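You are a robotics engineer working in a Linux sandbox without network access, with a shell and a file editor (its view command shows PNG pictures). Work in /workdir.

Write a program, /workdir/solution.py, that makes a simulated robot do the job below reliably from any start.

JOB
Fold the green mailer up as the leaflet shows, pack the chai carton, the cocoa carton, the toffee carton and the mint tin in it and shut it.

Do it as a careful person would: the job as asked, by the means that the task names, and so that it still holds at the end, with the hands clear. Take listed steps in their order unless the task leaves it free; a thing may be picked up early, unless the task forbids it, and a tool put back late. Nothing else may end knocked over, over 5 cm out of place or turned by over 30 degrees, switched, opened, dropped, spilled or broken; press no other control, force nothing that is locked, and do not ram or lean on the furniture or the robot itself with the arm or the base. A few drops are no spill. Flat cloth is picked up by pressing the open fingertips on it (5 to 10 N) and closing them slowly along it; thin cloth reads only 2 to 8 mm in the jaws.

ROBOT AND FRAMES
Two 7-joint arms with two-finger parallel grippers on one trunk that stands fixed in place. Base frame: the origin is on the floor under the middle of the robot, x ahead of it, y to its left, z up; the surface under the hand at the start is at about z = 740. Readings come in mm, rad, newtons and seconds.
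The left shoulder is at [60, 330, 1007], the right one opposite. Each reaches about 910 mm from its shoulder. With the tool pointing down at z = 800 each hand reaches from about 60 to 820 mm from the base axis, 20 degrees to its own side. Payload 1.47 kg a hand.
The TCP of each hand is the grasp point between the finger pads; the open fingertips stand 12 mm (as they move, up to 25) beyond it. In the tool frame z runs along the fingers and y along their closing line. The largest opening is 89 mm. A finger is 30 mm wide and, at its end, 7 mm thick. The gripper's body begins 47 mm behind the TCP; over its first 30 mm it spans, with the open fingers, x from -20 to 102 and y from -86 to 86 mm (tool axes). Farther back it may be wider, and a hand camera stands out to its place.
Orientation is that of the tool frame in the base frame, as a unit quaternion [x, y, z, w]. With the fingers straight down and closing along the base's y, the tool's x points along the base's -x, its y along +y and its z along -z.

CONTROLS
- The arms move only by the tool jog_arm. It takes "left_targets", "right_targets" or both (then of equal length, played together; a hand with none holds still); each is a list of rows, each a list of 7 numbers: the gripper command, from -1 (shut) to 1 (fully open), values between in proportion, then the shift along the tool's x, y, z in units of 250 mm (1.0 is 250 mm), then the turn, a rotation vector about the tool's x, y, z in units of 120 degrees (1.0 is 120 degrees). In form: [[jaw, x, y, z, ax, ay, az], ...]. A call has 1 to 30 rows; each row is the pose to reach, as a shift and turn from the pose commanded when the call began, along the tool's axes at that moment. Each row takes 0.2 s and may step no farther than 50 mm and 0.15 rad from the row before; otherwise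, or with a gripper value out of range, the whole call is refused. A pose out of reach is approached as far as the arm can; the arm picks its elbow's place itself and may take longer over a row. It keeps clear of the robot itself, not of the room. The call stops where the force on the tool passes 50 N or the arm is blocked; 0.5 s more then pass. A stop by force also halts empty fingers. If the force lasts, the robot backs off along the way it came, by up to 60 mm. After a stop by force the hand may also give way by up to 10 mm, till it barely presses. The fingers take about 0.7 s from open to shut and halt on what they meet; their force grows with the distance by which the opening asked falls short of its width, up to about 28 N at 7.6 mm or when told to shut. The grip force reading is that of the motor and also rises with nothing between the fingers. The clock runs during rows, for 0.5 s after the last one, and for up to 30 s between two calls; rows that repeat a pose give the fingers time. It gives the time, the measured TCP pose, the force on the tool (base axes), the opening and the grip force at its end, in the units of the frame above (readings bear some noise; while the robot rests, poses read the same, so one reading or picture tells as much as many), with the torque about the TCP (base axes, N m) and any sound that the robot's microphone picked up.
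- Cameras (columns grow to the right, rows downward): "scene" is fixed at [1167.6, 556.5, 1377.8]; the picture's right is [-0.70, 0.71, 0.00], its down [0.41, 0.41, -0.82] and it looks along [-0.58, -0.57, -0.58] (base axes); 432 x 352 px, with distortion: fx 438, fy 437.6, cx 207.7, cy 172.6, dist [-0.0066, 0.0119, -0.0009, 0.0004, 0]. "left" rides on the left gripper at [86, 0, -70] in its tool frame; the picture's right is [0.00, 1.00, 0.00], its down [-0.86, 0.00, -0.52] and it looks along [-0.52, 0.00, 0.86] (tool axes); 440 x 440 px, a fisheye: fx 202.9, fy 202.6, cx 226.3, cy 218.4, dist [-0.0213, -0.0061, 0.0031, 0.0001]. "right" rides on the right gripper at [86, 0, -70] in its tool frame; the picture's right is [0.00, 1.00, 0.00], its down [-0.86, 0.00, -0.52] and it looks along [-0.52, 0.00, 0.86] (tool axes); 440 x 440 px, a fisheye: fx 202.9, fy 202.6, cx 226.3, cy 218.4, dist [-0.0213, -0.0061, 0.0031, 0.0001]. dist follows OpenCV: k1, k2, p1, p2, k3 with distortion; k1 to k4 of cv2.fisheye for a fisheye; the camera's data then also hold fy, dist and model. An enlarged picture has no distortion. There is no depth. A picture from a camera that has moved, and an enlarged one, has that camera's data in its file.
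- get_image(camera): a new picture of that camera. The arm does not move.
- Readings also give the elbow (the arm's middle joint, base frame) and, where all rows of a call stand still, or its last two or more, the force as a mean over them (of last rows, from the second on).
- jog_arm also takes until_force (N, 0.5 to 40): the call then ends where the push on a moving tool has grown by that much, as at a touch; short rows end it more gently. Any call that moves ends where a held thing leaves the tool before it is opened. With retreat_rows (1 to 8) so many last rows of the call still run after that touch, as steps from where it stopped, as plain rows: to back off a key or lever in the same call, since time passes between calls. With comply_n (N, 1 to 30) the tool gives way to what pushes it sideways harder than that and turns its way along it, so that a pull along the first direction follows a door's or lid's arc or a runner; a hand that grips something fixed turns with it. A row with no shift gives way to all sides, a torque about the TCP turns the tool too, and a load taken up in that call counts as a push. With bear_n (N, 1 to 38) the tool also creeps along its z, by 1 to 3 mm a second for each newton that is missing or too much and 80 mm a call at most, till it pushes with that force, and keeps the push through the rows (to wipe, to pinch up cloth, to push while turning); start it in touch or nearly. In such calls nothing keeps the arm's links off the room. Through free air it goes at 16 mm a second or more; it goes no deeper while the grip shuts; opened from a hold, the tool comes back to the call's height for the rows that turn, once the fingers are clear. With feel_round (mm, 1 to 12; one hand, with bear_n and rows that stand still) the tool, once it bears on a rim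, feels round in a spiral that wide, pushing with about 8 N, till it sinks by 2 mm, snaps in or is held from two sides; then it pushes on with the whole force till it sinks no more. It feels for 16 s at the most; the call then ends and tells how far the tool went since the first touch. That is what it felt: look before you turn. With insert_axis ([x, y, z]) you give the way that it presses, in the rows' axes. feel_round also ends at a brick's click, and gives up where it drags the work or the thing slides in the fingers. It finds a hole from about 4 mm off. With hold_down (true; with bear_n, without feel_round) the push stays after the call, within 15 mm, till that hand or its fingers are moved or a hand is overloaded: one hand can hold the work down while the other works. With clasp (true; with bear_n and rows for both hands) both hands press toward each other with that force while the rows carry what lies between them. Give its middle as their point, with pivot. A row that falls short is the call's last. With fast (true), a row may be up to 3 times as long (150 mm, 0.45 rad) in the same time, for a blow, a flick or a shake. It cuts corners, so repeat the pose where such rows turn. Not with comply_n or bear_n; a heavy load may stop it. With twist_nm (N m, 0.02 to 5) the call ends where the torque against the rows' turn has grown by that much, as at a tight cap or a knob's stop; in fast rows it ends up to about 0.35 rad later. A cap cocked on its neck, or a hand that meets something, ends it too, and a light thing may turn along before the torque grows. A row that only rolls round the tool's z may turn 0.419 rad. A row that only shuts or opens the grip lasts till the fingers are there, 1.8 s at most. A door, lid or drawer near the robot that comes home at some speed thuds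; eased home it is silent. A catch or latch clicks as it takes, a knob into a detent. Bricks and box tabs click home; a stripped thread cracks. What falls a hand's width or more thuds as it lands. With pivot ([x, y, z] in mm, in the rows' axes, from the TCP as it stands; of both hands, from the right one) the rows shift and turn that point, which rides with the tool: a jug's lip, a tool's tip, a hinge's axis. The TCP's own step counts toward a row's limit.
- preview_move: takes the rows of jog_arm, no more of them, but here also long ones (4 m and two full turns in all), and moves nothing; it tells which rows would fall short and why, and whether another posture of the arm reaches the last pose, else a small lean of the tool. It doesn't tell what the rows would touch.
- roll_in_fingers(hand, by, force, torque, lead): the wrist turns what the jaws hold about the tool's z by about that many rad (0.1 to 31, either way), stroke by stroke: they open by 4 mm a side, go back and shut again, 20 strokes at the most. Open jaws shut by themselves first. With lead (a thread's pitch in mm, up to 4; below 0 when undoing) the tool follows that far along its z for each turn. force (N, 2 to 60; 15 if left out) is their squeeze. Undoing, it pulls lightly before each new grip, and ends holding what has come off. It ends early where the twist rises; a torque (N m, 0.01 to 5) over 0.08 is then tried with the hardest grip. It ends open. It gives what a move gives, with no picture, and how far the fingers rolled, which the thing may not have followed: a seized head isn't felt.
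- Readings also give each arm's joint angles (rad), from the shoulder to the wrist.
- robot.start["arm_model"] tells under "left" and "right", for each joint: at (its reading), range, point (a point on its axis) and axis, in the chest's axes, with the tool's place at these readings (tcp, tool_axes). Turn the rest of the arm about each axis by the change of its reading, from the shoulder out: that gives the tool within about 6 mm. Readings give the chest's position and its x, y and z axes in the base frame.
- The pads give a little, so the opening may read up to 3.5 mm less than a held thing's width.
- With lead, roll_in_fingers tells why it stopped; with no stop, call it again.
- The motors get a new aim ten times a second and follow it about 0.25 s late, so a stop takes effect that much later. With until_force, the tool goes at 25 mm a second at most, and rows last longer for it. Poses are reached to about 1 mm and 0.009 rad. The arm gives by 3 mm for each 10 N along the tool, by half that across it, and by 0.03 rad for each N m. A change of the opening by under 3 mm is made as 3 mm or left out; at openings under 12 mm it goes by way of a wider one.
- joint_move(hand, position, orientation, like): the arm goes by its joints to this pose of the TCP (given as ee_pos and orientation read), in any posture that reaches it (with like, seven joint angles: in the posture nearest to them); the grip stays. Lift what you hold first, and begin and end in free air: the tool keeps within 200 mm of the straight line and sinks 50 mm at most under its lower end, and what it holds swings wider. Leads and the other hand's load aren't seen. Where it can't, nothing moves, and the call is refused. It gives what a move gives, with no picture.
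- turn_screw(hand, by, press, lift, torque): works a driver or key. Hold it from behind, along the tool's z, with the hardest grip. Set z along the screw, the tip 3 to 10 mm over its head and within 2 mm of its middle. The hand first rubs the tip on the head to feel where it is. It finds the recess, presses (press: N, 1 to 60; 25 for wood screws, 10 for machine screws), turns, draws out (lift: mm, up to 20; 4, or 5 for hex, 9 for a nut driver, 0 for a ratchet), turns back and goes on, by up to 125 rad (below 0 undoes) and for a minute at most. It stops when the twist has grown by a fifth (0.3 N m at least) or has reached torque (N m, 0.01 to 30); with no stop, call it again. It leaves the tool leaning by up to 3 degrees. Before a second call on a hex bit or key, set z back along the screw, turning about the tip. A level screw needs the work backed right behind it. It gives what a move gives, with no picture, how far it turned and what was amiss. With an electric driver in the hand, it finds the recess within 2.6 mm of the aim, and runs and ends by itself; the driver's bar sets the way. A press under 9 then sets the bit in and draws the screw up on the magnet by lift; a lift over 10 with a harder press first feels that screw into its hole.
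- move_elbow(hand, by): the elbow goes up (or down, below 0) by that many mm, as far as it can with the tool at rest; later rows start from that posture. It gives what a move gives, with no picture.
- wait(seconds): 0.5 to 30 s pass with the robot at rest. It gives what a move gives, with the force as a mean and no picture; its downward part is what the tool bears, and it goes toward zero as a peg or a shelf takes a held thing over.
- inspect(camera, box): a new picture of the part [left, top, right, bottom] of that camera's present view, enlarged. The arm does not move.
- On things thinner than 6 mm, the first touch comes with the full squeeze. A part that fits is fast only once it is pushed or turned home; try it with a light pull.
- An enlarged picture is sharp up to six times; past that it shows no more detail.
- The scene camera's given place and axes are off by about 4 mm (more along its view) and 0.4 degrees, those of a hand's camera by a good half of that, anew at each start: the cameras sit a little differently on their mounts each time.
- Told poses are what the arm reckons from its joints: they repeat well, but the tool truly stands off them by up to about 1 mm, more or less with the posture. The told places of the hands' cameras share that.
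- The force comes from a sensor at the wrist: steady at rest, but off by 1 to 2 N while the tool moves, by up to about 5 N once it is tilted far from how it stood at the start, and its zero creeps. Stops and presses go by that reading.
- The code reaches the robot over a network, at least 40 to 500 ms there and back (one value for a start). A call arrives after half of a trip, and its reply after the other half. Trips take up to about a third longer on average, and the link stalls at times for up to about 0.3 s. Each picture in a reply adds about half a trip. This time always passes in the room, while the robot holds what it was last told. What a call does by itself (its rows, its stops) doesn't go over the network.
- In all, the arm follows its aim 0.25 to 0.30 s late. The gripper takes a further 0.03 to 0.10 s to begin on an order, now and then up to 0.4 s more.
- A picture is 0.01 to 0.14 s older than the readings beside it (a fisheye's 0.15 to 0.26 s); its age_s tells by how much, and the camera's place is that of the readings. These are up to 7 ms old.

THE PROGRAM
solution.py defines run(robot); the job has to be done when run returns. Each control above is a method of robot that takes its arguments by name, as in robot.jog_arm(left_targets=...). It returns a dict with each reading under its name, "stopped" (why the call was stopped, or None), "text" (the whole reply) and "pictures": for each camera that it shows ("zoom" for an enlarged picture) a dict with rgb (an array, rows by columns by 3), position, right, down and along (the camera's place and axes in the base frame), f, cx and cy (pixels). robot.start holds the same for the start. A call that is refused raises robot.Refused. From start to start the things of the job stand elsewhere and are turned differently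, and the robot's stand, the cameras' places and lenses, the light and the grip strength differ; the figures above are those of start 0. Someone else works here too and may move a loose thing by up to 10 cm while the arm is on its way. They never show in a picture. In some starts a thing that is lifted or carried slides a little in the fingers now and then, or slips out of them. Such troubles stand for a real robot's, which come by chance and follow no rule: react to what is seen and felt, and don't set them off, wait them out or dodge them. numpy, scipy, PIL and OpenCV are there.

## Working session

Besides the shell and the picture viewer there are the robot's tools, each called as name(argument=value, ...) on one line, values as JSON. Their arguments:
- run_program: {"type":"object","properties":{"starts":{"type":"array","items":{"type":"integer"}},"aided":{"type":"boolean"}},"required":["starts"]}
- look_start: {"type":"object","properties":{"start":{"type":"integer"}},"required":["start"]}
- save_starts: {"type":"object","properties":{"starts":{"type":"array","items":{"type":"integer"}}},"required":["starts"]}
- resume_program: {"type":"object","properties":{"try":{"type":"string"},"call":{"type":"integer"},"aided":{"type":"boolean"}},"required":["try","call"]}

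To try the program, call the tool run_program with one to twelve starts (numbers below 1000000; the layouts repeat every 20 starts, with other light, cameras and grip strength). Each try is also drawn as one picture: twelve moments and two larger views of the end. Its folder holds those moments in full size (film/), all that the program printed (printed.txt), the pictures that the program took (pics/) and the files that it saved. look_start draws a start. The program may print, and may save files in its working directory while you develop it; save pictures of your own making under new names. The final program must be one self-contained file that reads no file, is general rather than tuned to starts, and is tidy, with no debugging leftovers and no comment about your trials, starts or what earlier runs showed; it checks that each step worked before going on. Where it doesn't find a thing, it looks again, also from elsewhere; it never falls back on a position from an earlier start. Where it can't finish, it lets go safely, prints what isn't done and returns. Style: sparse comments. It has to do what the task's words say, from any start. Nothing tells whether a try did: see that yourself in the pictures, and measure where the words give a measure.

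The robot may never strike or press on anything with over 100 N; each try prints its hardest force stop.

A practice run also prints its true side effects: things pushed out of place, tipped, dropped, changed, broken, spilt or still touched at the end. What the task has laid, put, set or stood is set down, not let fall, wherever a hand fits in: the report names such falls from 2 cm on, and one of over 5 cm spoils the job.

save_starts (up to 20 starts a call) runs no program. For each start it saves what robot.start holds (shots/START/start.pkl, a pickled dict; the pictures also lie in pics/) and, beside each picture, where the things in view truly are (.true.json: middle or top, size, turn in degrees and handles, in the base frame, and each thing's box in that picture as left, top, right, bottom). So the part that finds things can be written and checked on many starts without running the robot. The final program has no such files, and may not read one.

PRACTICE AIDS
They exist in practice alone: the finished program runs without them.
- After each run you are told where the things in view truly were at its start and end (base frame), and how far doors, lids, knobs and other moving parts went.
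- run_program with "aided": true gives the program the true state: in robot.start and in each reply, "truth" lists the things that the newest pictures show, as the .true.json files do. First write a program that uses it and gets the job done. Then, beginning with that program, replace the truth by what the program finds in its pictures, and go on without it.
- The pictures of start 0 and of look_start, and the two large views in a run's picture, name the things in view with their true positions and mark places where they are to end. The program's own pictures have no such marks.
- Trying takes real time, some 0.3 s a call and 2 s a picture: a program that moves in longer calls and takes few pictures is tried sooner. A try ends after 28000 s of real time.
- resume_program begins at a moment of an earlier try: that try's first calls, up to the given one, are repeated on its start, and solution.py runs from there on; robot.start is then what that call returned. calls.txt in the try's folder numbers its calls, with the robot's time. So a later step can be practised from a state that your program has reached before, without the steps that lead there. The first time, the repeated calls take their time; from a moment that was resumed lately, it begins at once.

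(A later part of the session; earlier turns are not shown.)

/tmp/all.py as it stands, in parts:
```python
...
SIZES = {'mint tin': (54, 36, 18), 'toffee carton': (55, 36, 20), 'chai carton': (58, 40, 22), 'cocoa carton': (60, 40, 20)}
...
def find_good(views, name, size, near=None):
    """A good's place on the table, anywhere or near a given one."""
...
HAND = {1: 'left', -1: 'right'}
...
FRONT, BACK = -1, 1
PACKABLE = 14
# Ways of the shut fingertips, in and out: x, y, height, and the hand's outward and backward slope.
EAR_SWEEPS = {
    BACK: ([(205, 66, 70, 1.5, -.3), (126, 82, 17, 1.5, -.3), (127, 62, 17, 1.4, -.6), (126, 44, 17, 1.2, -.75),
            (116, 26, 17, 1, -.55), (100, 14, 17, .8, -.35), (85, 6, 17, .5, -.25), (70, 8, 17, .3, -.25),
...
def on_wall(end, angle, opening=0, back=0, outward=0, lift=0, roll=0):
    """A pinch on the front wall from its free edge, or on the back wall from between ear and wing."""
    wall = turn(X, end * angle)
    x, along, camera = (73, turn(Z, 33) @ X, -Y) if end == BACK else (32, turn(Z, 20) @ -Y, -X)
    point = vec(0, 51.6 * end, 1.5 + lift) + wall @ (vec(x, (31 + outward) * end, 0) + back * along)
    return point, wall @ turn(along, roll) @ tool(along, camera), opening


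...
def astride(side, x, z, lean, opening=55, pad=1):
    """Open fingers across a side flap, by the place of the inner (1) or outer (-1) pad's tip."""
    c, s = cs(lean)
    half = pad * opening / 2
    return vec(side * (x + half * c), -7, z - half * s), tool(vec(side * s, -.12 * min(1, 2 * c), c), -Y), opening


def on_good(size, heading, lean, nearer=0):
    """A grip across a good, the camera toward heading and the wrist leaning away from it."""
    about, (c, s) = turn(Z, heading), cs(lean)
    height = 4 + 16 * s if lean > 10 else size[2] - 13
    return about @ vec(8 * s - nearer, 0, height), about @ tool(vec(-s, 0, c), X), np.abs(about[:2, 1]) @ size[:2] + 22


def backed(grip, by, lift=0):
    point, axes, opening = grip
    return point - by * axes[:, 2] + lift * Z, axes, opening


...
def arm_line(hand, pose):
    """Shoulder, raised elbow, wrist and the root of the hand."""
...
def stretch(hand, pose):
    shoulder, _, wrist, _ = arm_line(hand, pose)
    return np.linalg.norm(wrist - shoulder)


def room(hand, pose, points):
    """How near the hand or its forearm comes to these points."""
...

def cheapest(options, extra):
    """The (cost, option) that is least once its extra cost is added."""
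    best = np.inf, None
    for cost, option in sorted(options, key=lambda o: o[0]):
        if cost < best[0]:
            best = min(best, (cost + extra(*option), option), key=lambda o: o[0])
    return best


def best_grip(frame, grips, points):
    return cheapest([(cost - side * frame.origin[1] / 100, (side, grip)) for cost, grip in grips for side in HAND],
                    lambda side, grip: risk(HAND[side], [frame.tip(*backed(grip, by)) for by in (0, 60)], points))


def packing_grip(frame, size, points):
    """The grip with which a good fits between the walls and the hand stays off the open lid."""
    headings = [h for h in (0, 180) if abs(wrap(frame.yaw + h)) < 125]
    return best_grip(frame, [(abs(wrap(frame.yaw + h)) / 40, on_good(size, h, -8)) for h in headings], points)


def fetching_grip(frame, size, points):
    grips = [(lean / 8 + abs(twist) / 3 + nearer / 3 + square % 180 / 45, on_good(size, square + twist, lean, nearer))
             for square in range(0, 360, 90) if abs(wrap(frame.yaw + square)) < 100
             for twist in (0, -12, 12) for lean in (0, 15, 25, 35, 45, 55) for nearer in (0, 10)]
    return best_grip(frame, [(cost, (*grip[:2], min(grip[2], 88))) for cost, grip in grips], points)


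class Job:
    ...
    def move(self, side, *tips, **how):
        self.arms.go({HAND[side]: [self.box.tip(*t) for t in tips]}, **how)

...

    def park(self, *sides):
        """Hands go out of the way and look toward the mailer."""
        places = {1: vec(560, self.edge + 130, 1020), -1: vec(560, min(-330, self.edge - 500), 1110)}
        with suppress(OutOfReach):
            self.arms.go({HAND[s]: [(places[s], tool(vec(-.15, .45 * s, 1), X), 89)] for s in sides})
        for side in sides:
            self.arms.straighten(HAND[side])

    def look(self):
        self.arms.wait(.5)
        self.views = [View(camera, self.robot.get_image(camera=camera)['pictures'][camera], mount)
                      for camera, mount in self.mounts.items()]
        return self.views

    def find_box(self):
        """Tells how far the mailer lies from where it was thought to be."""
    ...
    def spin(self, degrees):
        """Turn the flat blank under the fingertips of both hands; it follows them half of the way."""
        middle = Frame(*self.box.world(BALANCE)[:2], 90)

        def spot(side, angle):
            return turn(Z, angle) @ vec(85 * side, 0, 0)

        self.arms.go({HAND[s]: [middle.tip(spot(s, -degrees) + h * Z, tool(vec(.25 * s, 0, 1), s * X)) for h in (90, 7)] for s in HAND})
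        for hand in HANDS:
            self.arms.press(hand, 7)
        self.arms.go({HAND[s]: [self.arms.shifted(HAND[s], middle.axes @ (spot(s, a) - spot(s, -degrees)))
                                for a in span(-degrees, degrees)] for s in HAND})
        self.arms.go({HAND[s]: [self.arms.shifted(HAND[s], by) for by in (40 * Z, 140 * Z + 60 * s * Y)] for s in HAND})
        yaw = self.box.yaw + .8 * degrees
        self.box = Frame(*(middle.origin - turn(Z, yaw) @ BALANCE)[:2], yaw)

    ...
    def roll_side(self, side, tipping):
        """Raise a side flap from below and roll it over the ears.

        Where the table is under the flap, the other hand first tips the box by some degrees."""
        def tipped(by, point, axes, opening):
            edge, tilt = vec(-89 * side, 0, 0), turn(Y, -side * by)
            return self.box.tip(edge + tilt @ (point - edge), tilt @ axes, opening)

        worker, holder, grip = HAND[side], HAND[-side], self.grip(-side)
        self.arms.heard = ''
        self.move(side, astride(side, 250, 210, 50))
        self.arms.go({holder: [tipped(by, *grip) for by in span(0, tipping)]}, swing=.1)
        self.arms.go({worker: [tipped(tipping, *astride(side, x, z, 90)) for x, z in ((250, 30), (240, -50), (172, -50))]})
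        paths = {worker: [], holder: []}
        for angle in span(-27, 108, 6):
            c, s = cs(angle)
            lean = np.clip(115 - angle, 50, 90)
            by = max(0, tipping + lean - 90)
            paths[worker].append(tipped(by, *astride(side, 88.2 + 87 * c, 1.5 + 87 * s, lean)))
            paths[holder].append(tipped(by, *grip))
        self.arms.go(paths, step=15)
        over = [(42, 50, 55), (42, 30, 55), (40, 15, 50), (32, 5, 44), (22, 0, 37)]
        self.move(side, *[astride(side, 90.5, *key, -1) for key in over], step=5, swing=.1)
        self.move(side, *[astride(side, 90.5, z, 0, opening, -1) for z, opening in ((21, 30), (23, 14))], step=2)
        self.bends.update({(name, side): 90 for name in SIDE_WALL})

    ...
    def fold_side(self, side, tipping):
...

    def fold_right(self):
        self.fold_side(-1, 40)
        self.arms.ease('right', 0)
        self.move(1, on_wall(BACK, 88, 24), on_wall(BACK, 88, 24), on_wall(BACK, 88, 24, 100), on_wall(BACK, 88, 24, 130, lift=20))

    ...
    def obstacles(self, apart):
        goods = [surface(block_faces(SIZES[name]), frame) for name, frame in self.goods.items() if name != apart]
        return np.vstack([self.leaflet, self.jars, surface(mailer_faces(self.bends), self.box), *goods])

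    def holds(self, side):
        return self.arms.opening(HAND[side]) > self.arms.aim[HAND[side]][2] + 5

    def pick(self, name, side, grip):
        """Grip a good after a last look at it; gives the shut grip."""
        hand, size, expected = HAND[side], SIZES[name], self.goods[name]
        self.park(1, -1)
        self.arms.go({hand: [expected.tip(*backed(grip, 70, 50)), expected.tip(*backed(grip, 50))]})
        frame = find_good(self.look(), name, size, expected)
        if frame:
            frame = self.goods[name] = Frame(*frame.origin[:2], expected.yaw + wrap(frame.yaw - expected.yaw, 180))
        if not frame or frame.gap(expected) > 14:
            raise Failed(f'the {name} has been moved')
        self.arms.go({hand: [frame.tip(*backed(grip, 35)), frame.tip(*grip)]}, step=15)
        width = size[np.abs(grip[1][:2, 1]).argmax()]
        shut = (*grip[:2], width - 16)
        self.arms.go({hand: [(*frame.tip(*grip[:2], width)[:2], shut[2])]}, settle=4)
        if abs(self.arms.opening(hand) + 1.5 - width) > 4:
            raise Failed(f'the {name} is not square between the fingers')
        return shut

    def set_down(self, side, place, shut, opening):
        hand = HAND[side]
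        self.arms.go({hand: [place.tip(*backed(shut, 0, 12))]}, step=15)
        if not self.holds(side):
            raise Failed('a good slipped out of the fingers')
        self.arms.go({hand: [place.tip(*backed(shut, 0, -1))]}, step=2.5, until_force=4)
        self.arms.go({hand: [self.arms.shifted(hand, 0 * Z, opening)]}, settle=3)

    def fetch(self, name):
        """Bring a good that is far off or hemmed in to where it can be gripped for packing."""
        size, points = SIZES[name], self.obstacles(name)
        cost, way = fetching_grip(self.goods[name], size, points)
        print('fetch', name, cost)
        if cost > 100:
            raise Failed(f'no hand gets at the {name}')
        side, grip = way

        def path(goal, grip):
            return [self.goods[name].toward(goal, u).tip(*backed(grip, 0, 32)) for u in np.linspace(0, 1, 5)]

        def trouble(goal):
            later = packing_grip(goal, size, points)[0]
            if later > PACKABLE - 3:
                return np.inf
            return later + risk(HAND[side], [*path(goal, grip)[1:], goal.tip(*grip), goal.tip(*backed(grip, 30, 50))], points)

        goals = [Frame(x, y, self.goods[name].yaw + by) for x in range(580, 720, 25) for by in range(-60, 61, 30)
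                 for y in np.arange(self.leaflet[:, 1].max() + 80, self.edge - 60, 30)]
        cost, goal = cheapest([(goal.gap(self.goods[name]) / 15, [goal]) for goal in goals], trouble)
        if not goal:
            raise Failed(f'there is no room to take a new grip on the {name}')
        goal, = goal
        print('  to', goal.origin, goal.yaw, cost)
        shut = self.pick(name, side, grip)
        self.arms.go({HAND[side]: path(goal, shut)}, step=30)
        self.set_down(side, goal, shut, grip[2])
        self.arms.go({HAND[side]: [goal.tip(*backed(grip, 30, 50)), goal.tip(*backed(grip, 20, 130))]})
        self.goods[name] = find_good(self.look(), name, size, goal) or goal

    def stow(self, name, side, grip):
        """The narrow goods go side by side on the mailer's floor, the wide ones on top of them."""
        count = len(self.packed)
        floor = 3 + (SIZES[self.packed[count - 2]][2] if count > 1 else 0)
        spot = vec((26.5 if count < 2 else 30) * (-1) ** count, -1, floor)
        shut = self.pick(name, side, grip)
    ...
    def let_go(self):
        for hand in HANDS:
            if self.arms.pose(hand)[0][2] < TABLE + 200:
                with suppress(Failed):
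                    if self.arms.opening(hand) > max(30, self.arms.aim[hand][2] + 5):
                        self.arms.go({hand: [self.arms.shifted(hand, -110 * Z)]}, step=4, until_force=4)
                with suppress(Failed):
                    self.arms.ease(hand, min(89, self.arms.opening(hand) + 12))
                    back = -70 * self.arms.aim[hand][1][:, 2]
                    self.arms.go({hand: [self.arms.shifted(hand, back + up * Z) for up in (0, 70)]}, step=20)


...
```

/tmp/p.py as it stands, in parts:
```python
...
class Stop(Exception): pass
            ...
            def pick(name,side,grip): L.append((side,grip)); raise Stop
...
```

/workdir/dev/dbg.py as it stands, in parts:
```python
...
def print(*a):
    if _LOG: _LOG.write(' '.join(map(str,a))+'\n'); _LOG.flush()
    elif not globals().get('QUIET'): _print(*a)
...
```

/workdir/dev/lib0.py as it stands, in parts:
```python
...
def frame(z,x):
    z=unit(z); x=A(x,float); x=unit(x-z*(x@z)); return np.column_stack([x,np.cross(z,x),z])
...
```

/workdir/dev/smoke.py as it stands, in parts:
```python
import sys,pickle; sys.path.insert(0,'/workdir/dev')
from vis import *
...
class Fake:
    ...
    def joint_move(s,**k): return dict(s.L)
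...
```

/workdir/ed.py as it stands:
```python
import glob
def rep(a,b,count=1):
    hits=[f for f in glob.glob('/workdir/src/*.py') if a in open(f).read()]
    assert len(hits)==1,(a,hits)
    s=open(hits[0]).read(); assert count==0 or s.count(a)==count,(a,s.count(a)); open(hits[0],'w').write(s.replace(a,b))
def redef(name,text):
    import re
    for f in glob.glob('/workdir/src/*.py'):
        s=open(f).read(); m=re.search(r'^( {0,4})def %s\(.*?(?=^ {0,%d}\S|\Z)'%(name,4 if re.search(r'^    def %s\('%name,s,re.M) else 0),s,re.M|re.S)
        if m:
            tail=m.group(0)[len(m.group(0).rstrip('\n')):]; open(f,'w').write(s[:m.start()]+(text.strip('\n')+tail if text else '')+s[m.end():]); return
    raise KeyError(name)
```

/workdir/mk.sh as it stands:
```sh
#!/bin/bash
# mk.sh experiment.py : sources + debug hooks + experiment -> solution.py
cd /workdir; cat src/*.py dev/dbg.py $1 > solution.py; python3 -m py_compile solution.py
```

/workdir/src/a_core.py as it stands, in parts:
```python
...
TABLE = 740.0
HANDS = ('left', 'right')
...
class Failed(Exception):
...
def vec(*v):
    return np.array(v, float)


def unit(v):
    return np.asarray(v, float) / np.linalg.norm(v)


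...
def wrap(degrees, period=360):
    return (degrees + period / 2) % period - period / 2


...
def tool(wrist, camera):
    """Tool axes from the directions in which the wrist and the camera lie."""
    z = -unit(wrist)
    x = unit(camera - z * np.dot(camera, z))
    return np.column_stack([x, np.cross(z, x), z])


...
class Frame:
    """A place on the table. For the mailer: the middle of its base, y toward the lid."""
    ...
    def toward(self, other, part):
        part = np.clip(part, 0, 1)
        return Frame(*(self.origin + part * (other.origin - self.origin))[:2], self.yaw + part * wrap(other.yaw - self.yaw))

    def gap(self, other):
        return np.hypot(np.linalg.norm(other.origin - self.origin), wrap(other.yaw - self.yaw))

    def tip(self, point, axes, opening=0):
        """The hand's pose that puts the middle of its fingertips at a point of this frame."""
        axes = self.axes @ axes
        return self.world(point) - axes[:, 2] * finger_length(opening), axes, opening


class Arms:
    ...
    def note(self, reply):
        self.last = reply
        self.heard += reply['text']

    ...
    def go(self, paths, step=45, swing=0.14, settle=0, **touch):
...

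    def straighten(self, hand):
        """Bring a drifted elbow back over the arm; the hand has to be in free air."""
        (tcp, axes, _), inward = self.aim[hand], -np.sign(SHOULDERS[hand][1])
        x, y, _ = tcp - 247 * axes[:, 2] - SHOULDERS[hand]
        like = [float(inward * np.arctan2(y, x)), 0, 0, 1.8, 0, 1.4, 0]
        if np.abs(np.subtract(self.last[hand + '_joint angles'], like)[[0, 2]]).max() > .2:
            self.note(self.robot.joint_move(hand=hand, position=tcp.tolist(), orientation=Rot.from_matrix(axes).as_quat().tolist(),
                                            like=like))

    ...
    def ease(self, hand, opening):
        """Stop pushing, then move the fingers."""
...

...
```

```bash
cd /workdir
cat > /tmp/ed1.py <<'E'
import sys; sys.path.insert(0,'/workdir')
from ed import *
redef('straighten','''
    def joints(self, hand):
        return vec(*self.last[hand + '_joint angles'])

    def repose(self, hand, pose, like):
        """Go by the joints to a pose in free air, in a posture like the given one."""
        self.note(self.robot.joint_move(hand=hand, position=pose[0].tolist(), like=list(like),
                                        orientation=Rot.from_matrix(pose[1]).as_quat().tolist()))
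        self.aim[hand] = (*pose[:2], self.aim[hand][2])
''')
redef('park','''
    def park(self, *sides):
        """Hands go out of the way and look toward the mailer, with elbow and wrist in their usual posture."""
        places = {1: vec(580, self.edge + 130, 1020), -1: vec(620, min(-330, self.edge - 500), 1110)}
        poses = {HAND[s]: [(places[s], tool(vec(-.15, .45 * s, 1), X), 89)] for s in sides}
        for hand in poses:
            if self.arms.joints(hand)[5] < .2 or abs(self.arms.joints(hand)[4]) > 2:
                x, y, z = self.arms.pose(hand)[0]
                self.arms.repose(hand, (vec(min(x, 660), y, max(z, TABLE + 230)), tool(vec(-.2, 0, 1), X)), POSTURES[hand])
        with suppress(OutOfReach):
            self.arms.go(poses)
        for hand, (pose,) in poses.items():
            if np.abs(self.arms.joints(hand) - POSTURES[hand]).max() > .5:
                self.arms.repose(hand, pose, POSTURES[hand])
''')
rep("PACKABLE = 14\n","""PACKABLE = 14
SQUEEZE = 5.5
POSTURES = {'left': (-.1, .1, -.1, 1.8, .5, 1.2, -.4), 'right': (.7, .2, -.8, 1.5, .6, 1.4, -.3)}
""")
rep("shut = (*grip[:2], width - 16)","shut = (*grip[:2], width - SQUEEZE)")
rep("if abs(self.arms.opening(hand) + 1.5 - width) > 4:","if not self.holds(side) or self.arms.opening(hand) > width + 2.5:")
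rep("return self.arms.opening(HAND[side]) > self.arms.aim[HAND[side]][2] + 5","return self.arms.opening(HAND[side]) > self.arms.aim[HAND[side]][2] + 2")
rep("""        for hand in HANDS:
            if self.arms.pose(hand)[0][2] < TABLE + 200:""","""        for side, hand in HAND.items():
            if self.arms.pose(hand)[0][2] < TABLE + 200:""")
rep("if self.arms.opening(hand) > max(30, self.arms.aim[hand][2] + 5):","if self.holds(side) and self.arms.aim[hand][2] > 25:")
redef('risk','''
def kink(hand, pose):
    """How far the wrist has to bend sideways while the hand points no lower than the forearm."""
    _, elbow, wrist, _ = arm_line(hand, pose)
    aside = unit(np.cross(Z, wrist - elbow))
    down = np.cross(aside, unit(wrist - elbow))
    return max(0, .3 - pose[1][:, 2] @ down) * (.15 + abs(pose[1][:, 2] @ aside))


def risk(hand, poses, points):
    """What speaks against a way: a stretched arm, a kinked wrist and little room."""
    longest = max(stretch(hand, pose) for pose in poses)
    if longest > 645:
        return np.inf
    return (max(0, longest - 605) ** 2 / 60 + 100 * max(kink(hand, pose) for pose in poses)
            + max(0, 18 - min(room(hand, pose, points) for pose in poses)) ** 2 / 12)
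''')
redef('cheapest','''
def cheapest(options, *extras):
    """The (cost, option) that is least once its extra costs are added."""
    best = np.inf, None
    for cost, option in sorted(options, key=lambda o: o[0]):
        for extra in extras:
            cost += extra(*option) if cost < best[0] else 0
        best = min(best, (cost, option), key=lambda o: o[0])
    return best
''')
redef('fetching_grip','''
def fetching_grip(frame, size, points, twists=(0, -12, 12), leans=(0, 15, 25, 35, 45, 55), shifts=(0, 10)):
    grips = [(lean / 8 + abs(twist) / 3 + nearer / 3 + square % 180 / 45, on_good(size, square + twist, lean, nearer))
             for square in range(0, 360, 90) if abs(wrap(frame.yaw + square)) < 100
             for twist in twists for lean in leans for nearer in shifts]
    return best_grip(frame, [(cost, (*grip[:2], min(grip[2], 88))) for cost, grip in grips], points)
''')
redef('fetch','''
    def fetch(self, name):
        """Bring a good that is far off or hemmed in to where it is easier to grip."""
        size, start, points = SIZES[name], self.goods[name], self.obstacles(name)
        cost, way = fetching_grip(start, size, points)
        print('fetch', name, cost)
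        if cost > 120:
            raise Failed(f'no hand gets at the {name}')
        side, grip = way

        def path(goal, grip):
            return [start.toward(goal, u).tip(*backed(grip, 0, 32)) for u in np.linspace(0, 1, 5)]

        def now(goal):
            return risk(HAND[side], [*path(goal, grip)[1:], goal.tip(*grip), goal.tip(*backed(grip, 30, 50))], points)

        def later(goal):
            packing = packing_grip(goal, size, points)[0]
            if packing < PACKABLE - 3:
                return packing
            return 15 + fetching_grip(goal, size, points, [0], (15, 25), [0])[0] if goal.origin[0] < start.origin[0] - 50 else np.inf

        goals = [Frame(x, y, start.yaw + by) for x in range(580, 790, 25) for by in range(-60, 61, 30)
                 for y in np.arange(self.leaflet[:, 1].max() + 80, self.edge - 50, 30)
                 if np.linalg.norm(points - vec(x, y, TABLE + 10), axis=1).min() > 48]
        cost, goal = cheapest([(goal.gap(start) / 15, [goal]) for goal in goals], now, later)
        if not goal:
            raise Failed(f'there is no room to take a new grip on the {name}')
        goal, = goal
        print('  to', goal.origin, goal.yaw, cost)
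        shut = self.pick(name, side, grip)
        self.arms.go({HAND[side]: path(goal, shut)}, step=30)
        self.set_down(side, goal, shut, grip[2])
        self.arms.go({HAND[side]: [goal.tip(*backed(grip, 30, 50)), goal.tip(*backed(grip, 20, 130))]})
        self.goods[name] = find_good(self.look(), name, size, goal) or goal
''')
rep("""[tipped(tipping, *astride(side, x, z, 90)) for x, z in ((250, 30), (240, -50), (172, -50))]""",
    """[tipped(tipping, *astride(side, x, z, 90, opening))
                               for x, z, opening in ((250, 30, 10), (240, -95, 10), (172, -95, 10), (172, -50, 55))]""")
redef('fold_right','''
    def regrip_back(self):
        """Pinch the upright back wall anew if it has slid in the fingers."""
        for _ in range(3):
            self.find_box()
            point, axes, _ = self.grip(1)
            if np.linalg.norm(point - on_wall(BACK, 90)[0]) < 4 and abs(axes[0, 1]) < .035 and self.arms.opening('left') < 3.7:
                return
            self.arms.ease('left', 24)
            self.find_box()
            self.move(1, on_wall(BACK, 89, 24), on_wall(BACK, 89, 10), on_wall(BACK, 89), on_wall(BACK, 90, lift=.5), step=10, settle=3)

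    def fold_right(self):
        self.regrip_back()
        self.fold_side(-1, 40)
        self.arms.ease('right', 0)
        self.move(1, on_wall(BACK, 88, 24), on_wall(BACK, 88, 24), on_wall(BACK, 88, 24, 100), on_wall(BACK, 88, 24, 130, lift=20))
''')
E
python3 /tmp/ed1.py && head -20 dev/vis.py && cat dev/smoke.py && sed -i 's/jx=max(890.*/jx=950 if n==16 else 900/' /tmp/p.py && (python3 /tmp/p.py 0 1 2 3 4 5 6 7 8 9 & python3 /tmp/p.py 10 11 12 13 14 15 16 17 18 19; wait)
```

```text
import sys,glob,json,time; sys.path.insert(0,'/workdir/dev')
from ortho import load
from PIL import Image
open('/tmp/all.py','w').write(''.join(open(f).read() for f in sorted(glob.glob('/workdir/src/*.py')))); exec(compile(open('/tmp/all.py').read(),'/tmp/all.py','exec'))
ES=[228,230,125,228,220,230,235,122,127,132,232,125,225,230,226,135,282,272,220,240]
def truth(n):
    o={}
    for f in glob.glob(f'/workdir/shots/{n%20}/pics/*.true.json'):
        d=json.load(open(f)); d=d if isinstance(d,list) else d.get('things',d)
        for t in d: o[t['name']]=t
    return o
def views(files,M=None):
    M=M or {c:np.zeros(6) for c in ('scene','left','right')}
    return [View(f.split('_')[-1][:-4],load(f),M[f.split('_')[-1][:-4]]) for f in files]
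def err(f,t,p=360): return '%.1f,%.1f,%.1f'%(*(f.origin-t['centre'])[:2],wrap(f.yaw-t['yaw'],p))
def draw(v,faces,frame,im=None,k=1,col=(255,0,0)):
    im=cv2.resize(np.uint8(v.data['rgb']),None,fx=k,fy=k,interpolation=cv2.INTER_CUBIC) if im is None else im
    for p in v.project(frame.world(v.outline(faces,frame,6)[0])): cv2.circle(im,tuple(np.int32(np.round((p+.5)*k-.5))),0,col,-1)
    return im
def sheet(ims,cols):
import sys,pickle; sys.path.insert(0,'/workdir/dev')
from vis import *
import vis
P='/workdir/runs/024_start20/pics/'
class Fake:
    class Refused(Exception): pass
    def __init__(s):
        s.start=pickle.load(open('/workdir/shots/0/start.pkl','rb')); s.L=dict(s.start); s.n=0; s.t=0; s.pics=0
        s.q={'scene':['000_scene','001_scene','001_scene','012_scene'],'left':['000_left','003_left','007_left','010_left'],'right':['000_right','004_right','008_right','011_right']}
    def joint_move(s,**k): return dict(s.L)
    def wait(s,seconds): s.t+=seconds; s.n+=1; return dict(s.L)
    def get_image(s,camera):
        s.pics+=1; q=s.q[camera]; return {'pictures':{camera:load(P+(q.pop(0) if len(q)>1 else q[0])+'.png')}}
    def jog_arm(s,**k):
        s.n+=1; s.t+=.8+.2*max(len(v) for v in k.values() if isinstance(v,list))
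        for h in HANDS:
            if h+'_targets' in k:
                R=np.array(k[h+'_targets']); D=np.diff(np.vstack([np.zeros(7),R]),axis=0); assert np.linalg.norm(D[:,1:4],axis=1).max()<.2 and len(R)<=30
                r=Rot.from_quat(s.L[h+'_orientation']); p=s.L[h+'_ee_pos']=s.L[h+'_ee_pos']+r.apply(R[-1,1:4]*250); s.L[h+'_orientation']=(r*Rot.from_rotvec(R[-1,4:]*np.radians(120))).as_quat()
                o=(R[-1,0]+1)*44.5; s.L[h+'_opening']=o+(15 if round(o+16,3) in(36,40,54,55,58,60) else 8 if o<1 else 0); s.L[h+'_ft_force']=[0,0,max(0,743+finger_length(o)-p[2])*3.3]
        s.L.update(stopped=None,text='heard: click',time=s.t); return dict(s.L)
fm=vis.find_mailer; c=[0]
def f(v,faces,e):
    c[0]+=1
    if c[0]==1: t=time.time(); print(fm(v,faces,e).gap(e),find_bend0(v,e,{},('front',0)),time.time()-t)
    return e
vis.find_mailer=f; find_bend0=vis.find_bend; vis.find_bend=lambda v,f,b,p:b.get(p,0)
sl=Job.slide
def slide(j,shift): sl(j,shift); j.box=Frame(*(j.box.origin+shift)[:2],j.box.yaw)
Job.slide=slide; fg=vis.find_good; vis.find_good=lambda v,n,s,near=None,**k:(fg(v,n,s,near,**k),near)[near is not None]
r=Fake(); run(r); print('calls',r.n,'time',r.t,'pics',r.pics)
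0  | -1 lean45 d610 r26 c10 ->655,-96 c21 | -1 lean35 d598 r11 c18 ->705,-66 c10 | -1 lean45 d621 r22 c12 ->705,84 c11 | -1 lean15 d581 r37 c2 ->705,-156 c4 9s
1  | -1 lean45 d624 r29 c19 ->680,26 c11 | -1 lean15 d600 r50 c3 ->730,-124 c4 | 1 lean35 d594 r32 c5 ->630,56 c12 | direct 1 c6 4s
2  | direct -1 c1 | -1 lean25 d590 r22 c3 ->755,-229 c5 | 1 lean25 d590 r71 c2 ->705,71 c9 | -1 lean45 d588 r14 c10 ->730,-139 c8 3s
3  | direct -1 c-0 | -1 lean45 d611 r16 c9 ->655,84 c10 | 1 lean15 d599 r33 c2 ->730,144 c5 | -1 lean15 d594 r51 c1 ->680,-96 c7 3s
4  | 1 lean25 d612 r14 c14 ->730,106 c7 | -1 lean25 d579 r40 c2 ->730,-134 c7 | 1 lean35 d595 r33 c5 ->730,166 c7 | -1 lean15 d569 r89 c1 ->655,-104 c5 3s
5  | -1 lean45 d619 r10 c26 ->655,-154 c20 | -1 lean0 d606 r54 c-0 ->655,-64 c3 | -1 lean15 d585 r38 c0 ->680,-154 c5 | 1 lean25 d593 r54 c2 ->680,116 c7 4s
6  | -1 lean15 d573 r22 c1 ->655,-59 c7 | direct -1 c-1 | 1 lean15 d601 r73 c0 ->705,181 c2 | -1 lean25 d600 r70 c3 ->705,-29 c8 3s
7  | -1 lean0 d592 r56 c-2 ->705,-232 c1 | -1 lean35 d596 r9 c16 ->730,-142 c8 | -1 lean45 d603 r4 c31 ->680,-262 c11 | -1 lean35 d608 r25 c6 ->705,-82 c10 6s
8  | -1 lean25 d605 r17 c1 ->655,-227 c10 | direct -1 c0 | direct -1 c1 | -1 lean45 d600 r12 c15 ->755,-197 c19 3s
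9  | -1 lean15 d596 r39 c-0 ->730,-222 c4 | -1 lean25 d584 r55 c4 ->705,-102 c6 | 1 lean45 d615 r27 c9 ->755,78 c23 | -1 lean25 d593 r13 c6 ->730,-252 c7 6s
10  | -1 lean15 d590 r43 c1 ->680,-122 c6 | -1 lean45 d592 r14 c12 ->680,-152 c8 | 1 lean35 d614 r21 c7 ->730,178 c11 | -1 lean45 d612 r16 c12 ->655,88 c14 8s
11  | -1 lean15 d565 r46 c1 ->680,-109 c3 | direct -1 c1 | 1 lean55 d634 r2 c62 ->755,-109 c45 | 1 lean35 d619 r40 c8 ->705,41 c11 6s
12  | direct -1 c6 | -1 lean25 d613 r25 c4 ->680,-99 c8 | 1 lean25 d594 r47 c1 ->730,171 c8 | 1 lean35 d600 r40 c4 ->705,51 c10 5s
13  | -1 lean15 d603 r77 c2 ->655,26 c6 | -1 lean35 d598 r39 c3 ->730,-94 c12 | 1 lean35 d594 r38 c5 ->730,146 c8 | direct -1 c-1 4s
14  | -1 lean35 d601 r35 c4 ->680,-128 c10 | 1 lean35 d603 r12 c8 ->755,172 c9 | -1 lean25 d599 r30 c1 ->680,-158 c8 | 1 lean45 d608 r18 c8 ->705,112 c9 5s
15  | direct -1 c0 | direct -1 c-1 | -1 lean15 d587 r32 c3 ->705,-99 c4 | -1 lean35 d611 r41 c6 ->730,-129 c9 2s
16  | -1 lean45 d615 r-4 c45 ->680,-72 c16 | 1 lean55 d634 r0 c66 ->780,198 c43 | 1 lean45 d619 r38 c8 ->730,138 c10 | -1 lean35 d599 r54 c4 ->705,-72 c8 11s
17  | direct 1 c-1 | -1 lean35 d603 r13 c8 ->655,8 c16 | 1 lean25 d613 r30 c4 ->705,38 c9 | direct -1 c-0 4s
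18  | -1 lean15 d569 r54 c1 ->705,-74 c4 | -1 lean35 d607 r26 c5 ->730,-134 c9 | direct 1 c10 | -1 lean35 d612 r19 c7 ->705,-74 c10 4s
19  | 1 lean35 d603 r23 c4 ->705,36 c11 | -1 lean25 d612 r60 c3 ->730,-144 c7 | 1 lean15 d607 r34 c1 ->655,66 c9 | direct 1 c1 3s
```

```bash
cd /workdir && sed -i 's/15 if round(o+16,3)/4 if round(o+5.5,3)/; s/def joint_move(s,\*\*k): return dict(s.L)/def joint_move(s,hand,position,orientation,like): s.L[hand+"_ee_pos"]=np.array(position); s.L[hand+"_orientation"]=orientation; return dict(s.L)/' dev/smoke.py && python3 dev/smoke.py | tail -8 && echo "JOINTS=1" > /tmp/none.py && ./mk.sh /tmp/none.py
```

```text
pack cocoa carton 17.14844329325862
fetch cocoa carton 2.4529988938334255
  to [ 705.         -160.13765699  740.        ] 92.5789278686958 4.109742107675256
pack cocoa carton 0.7180778255466229
in box 0.0
flaps 0 72 92 92
The mailer is folded, packed and shut.
calls 255 time 512.0999999999999 pics 129
```

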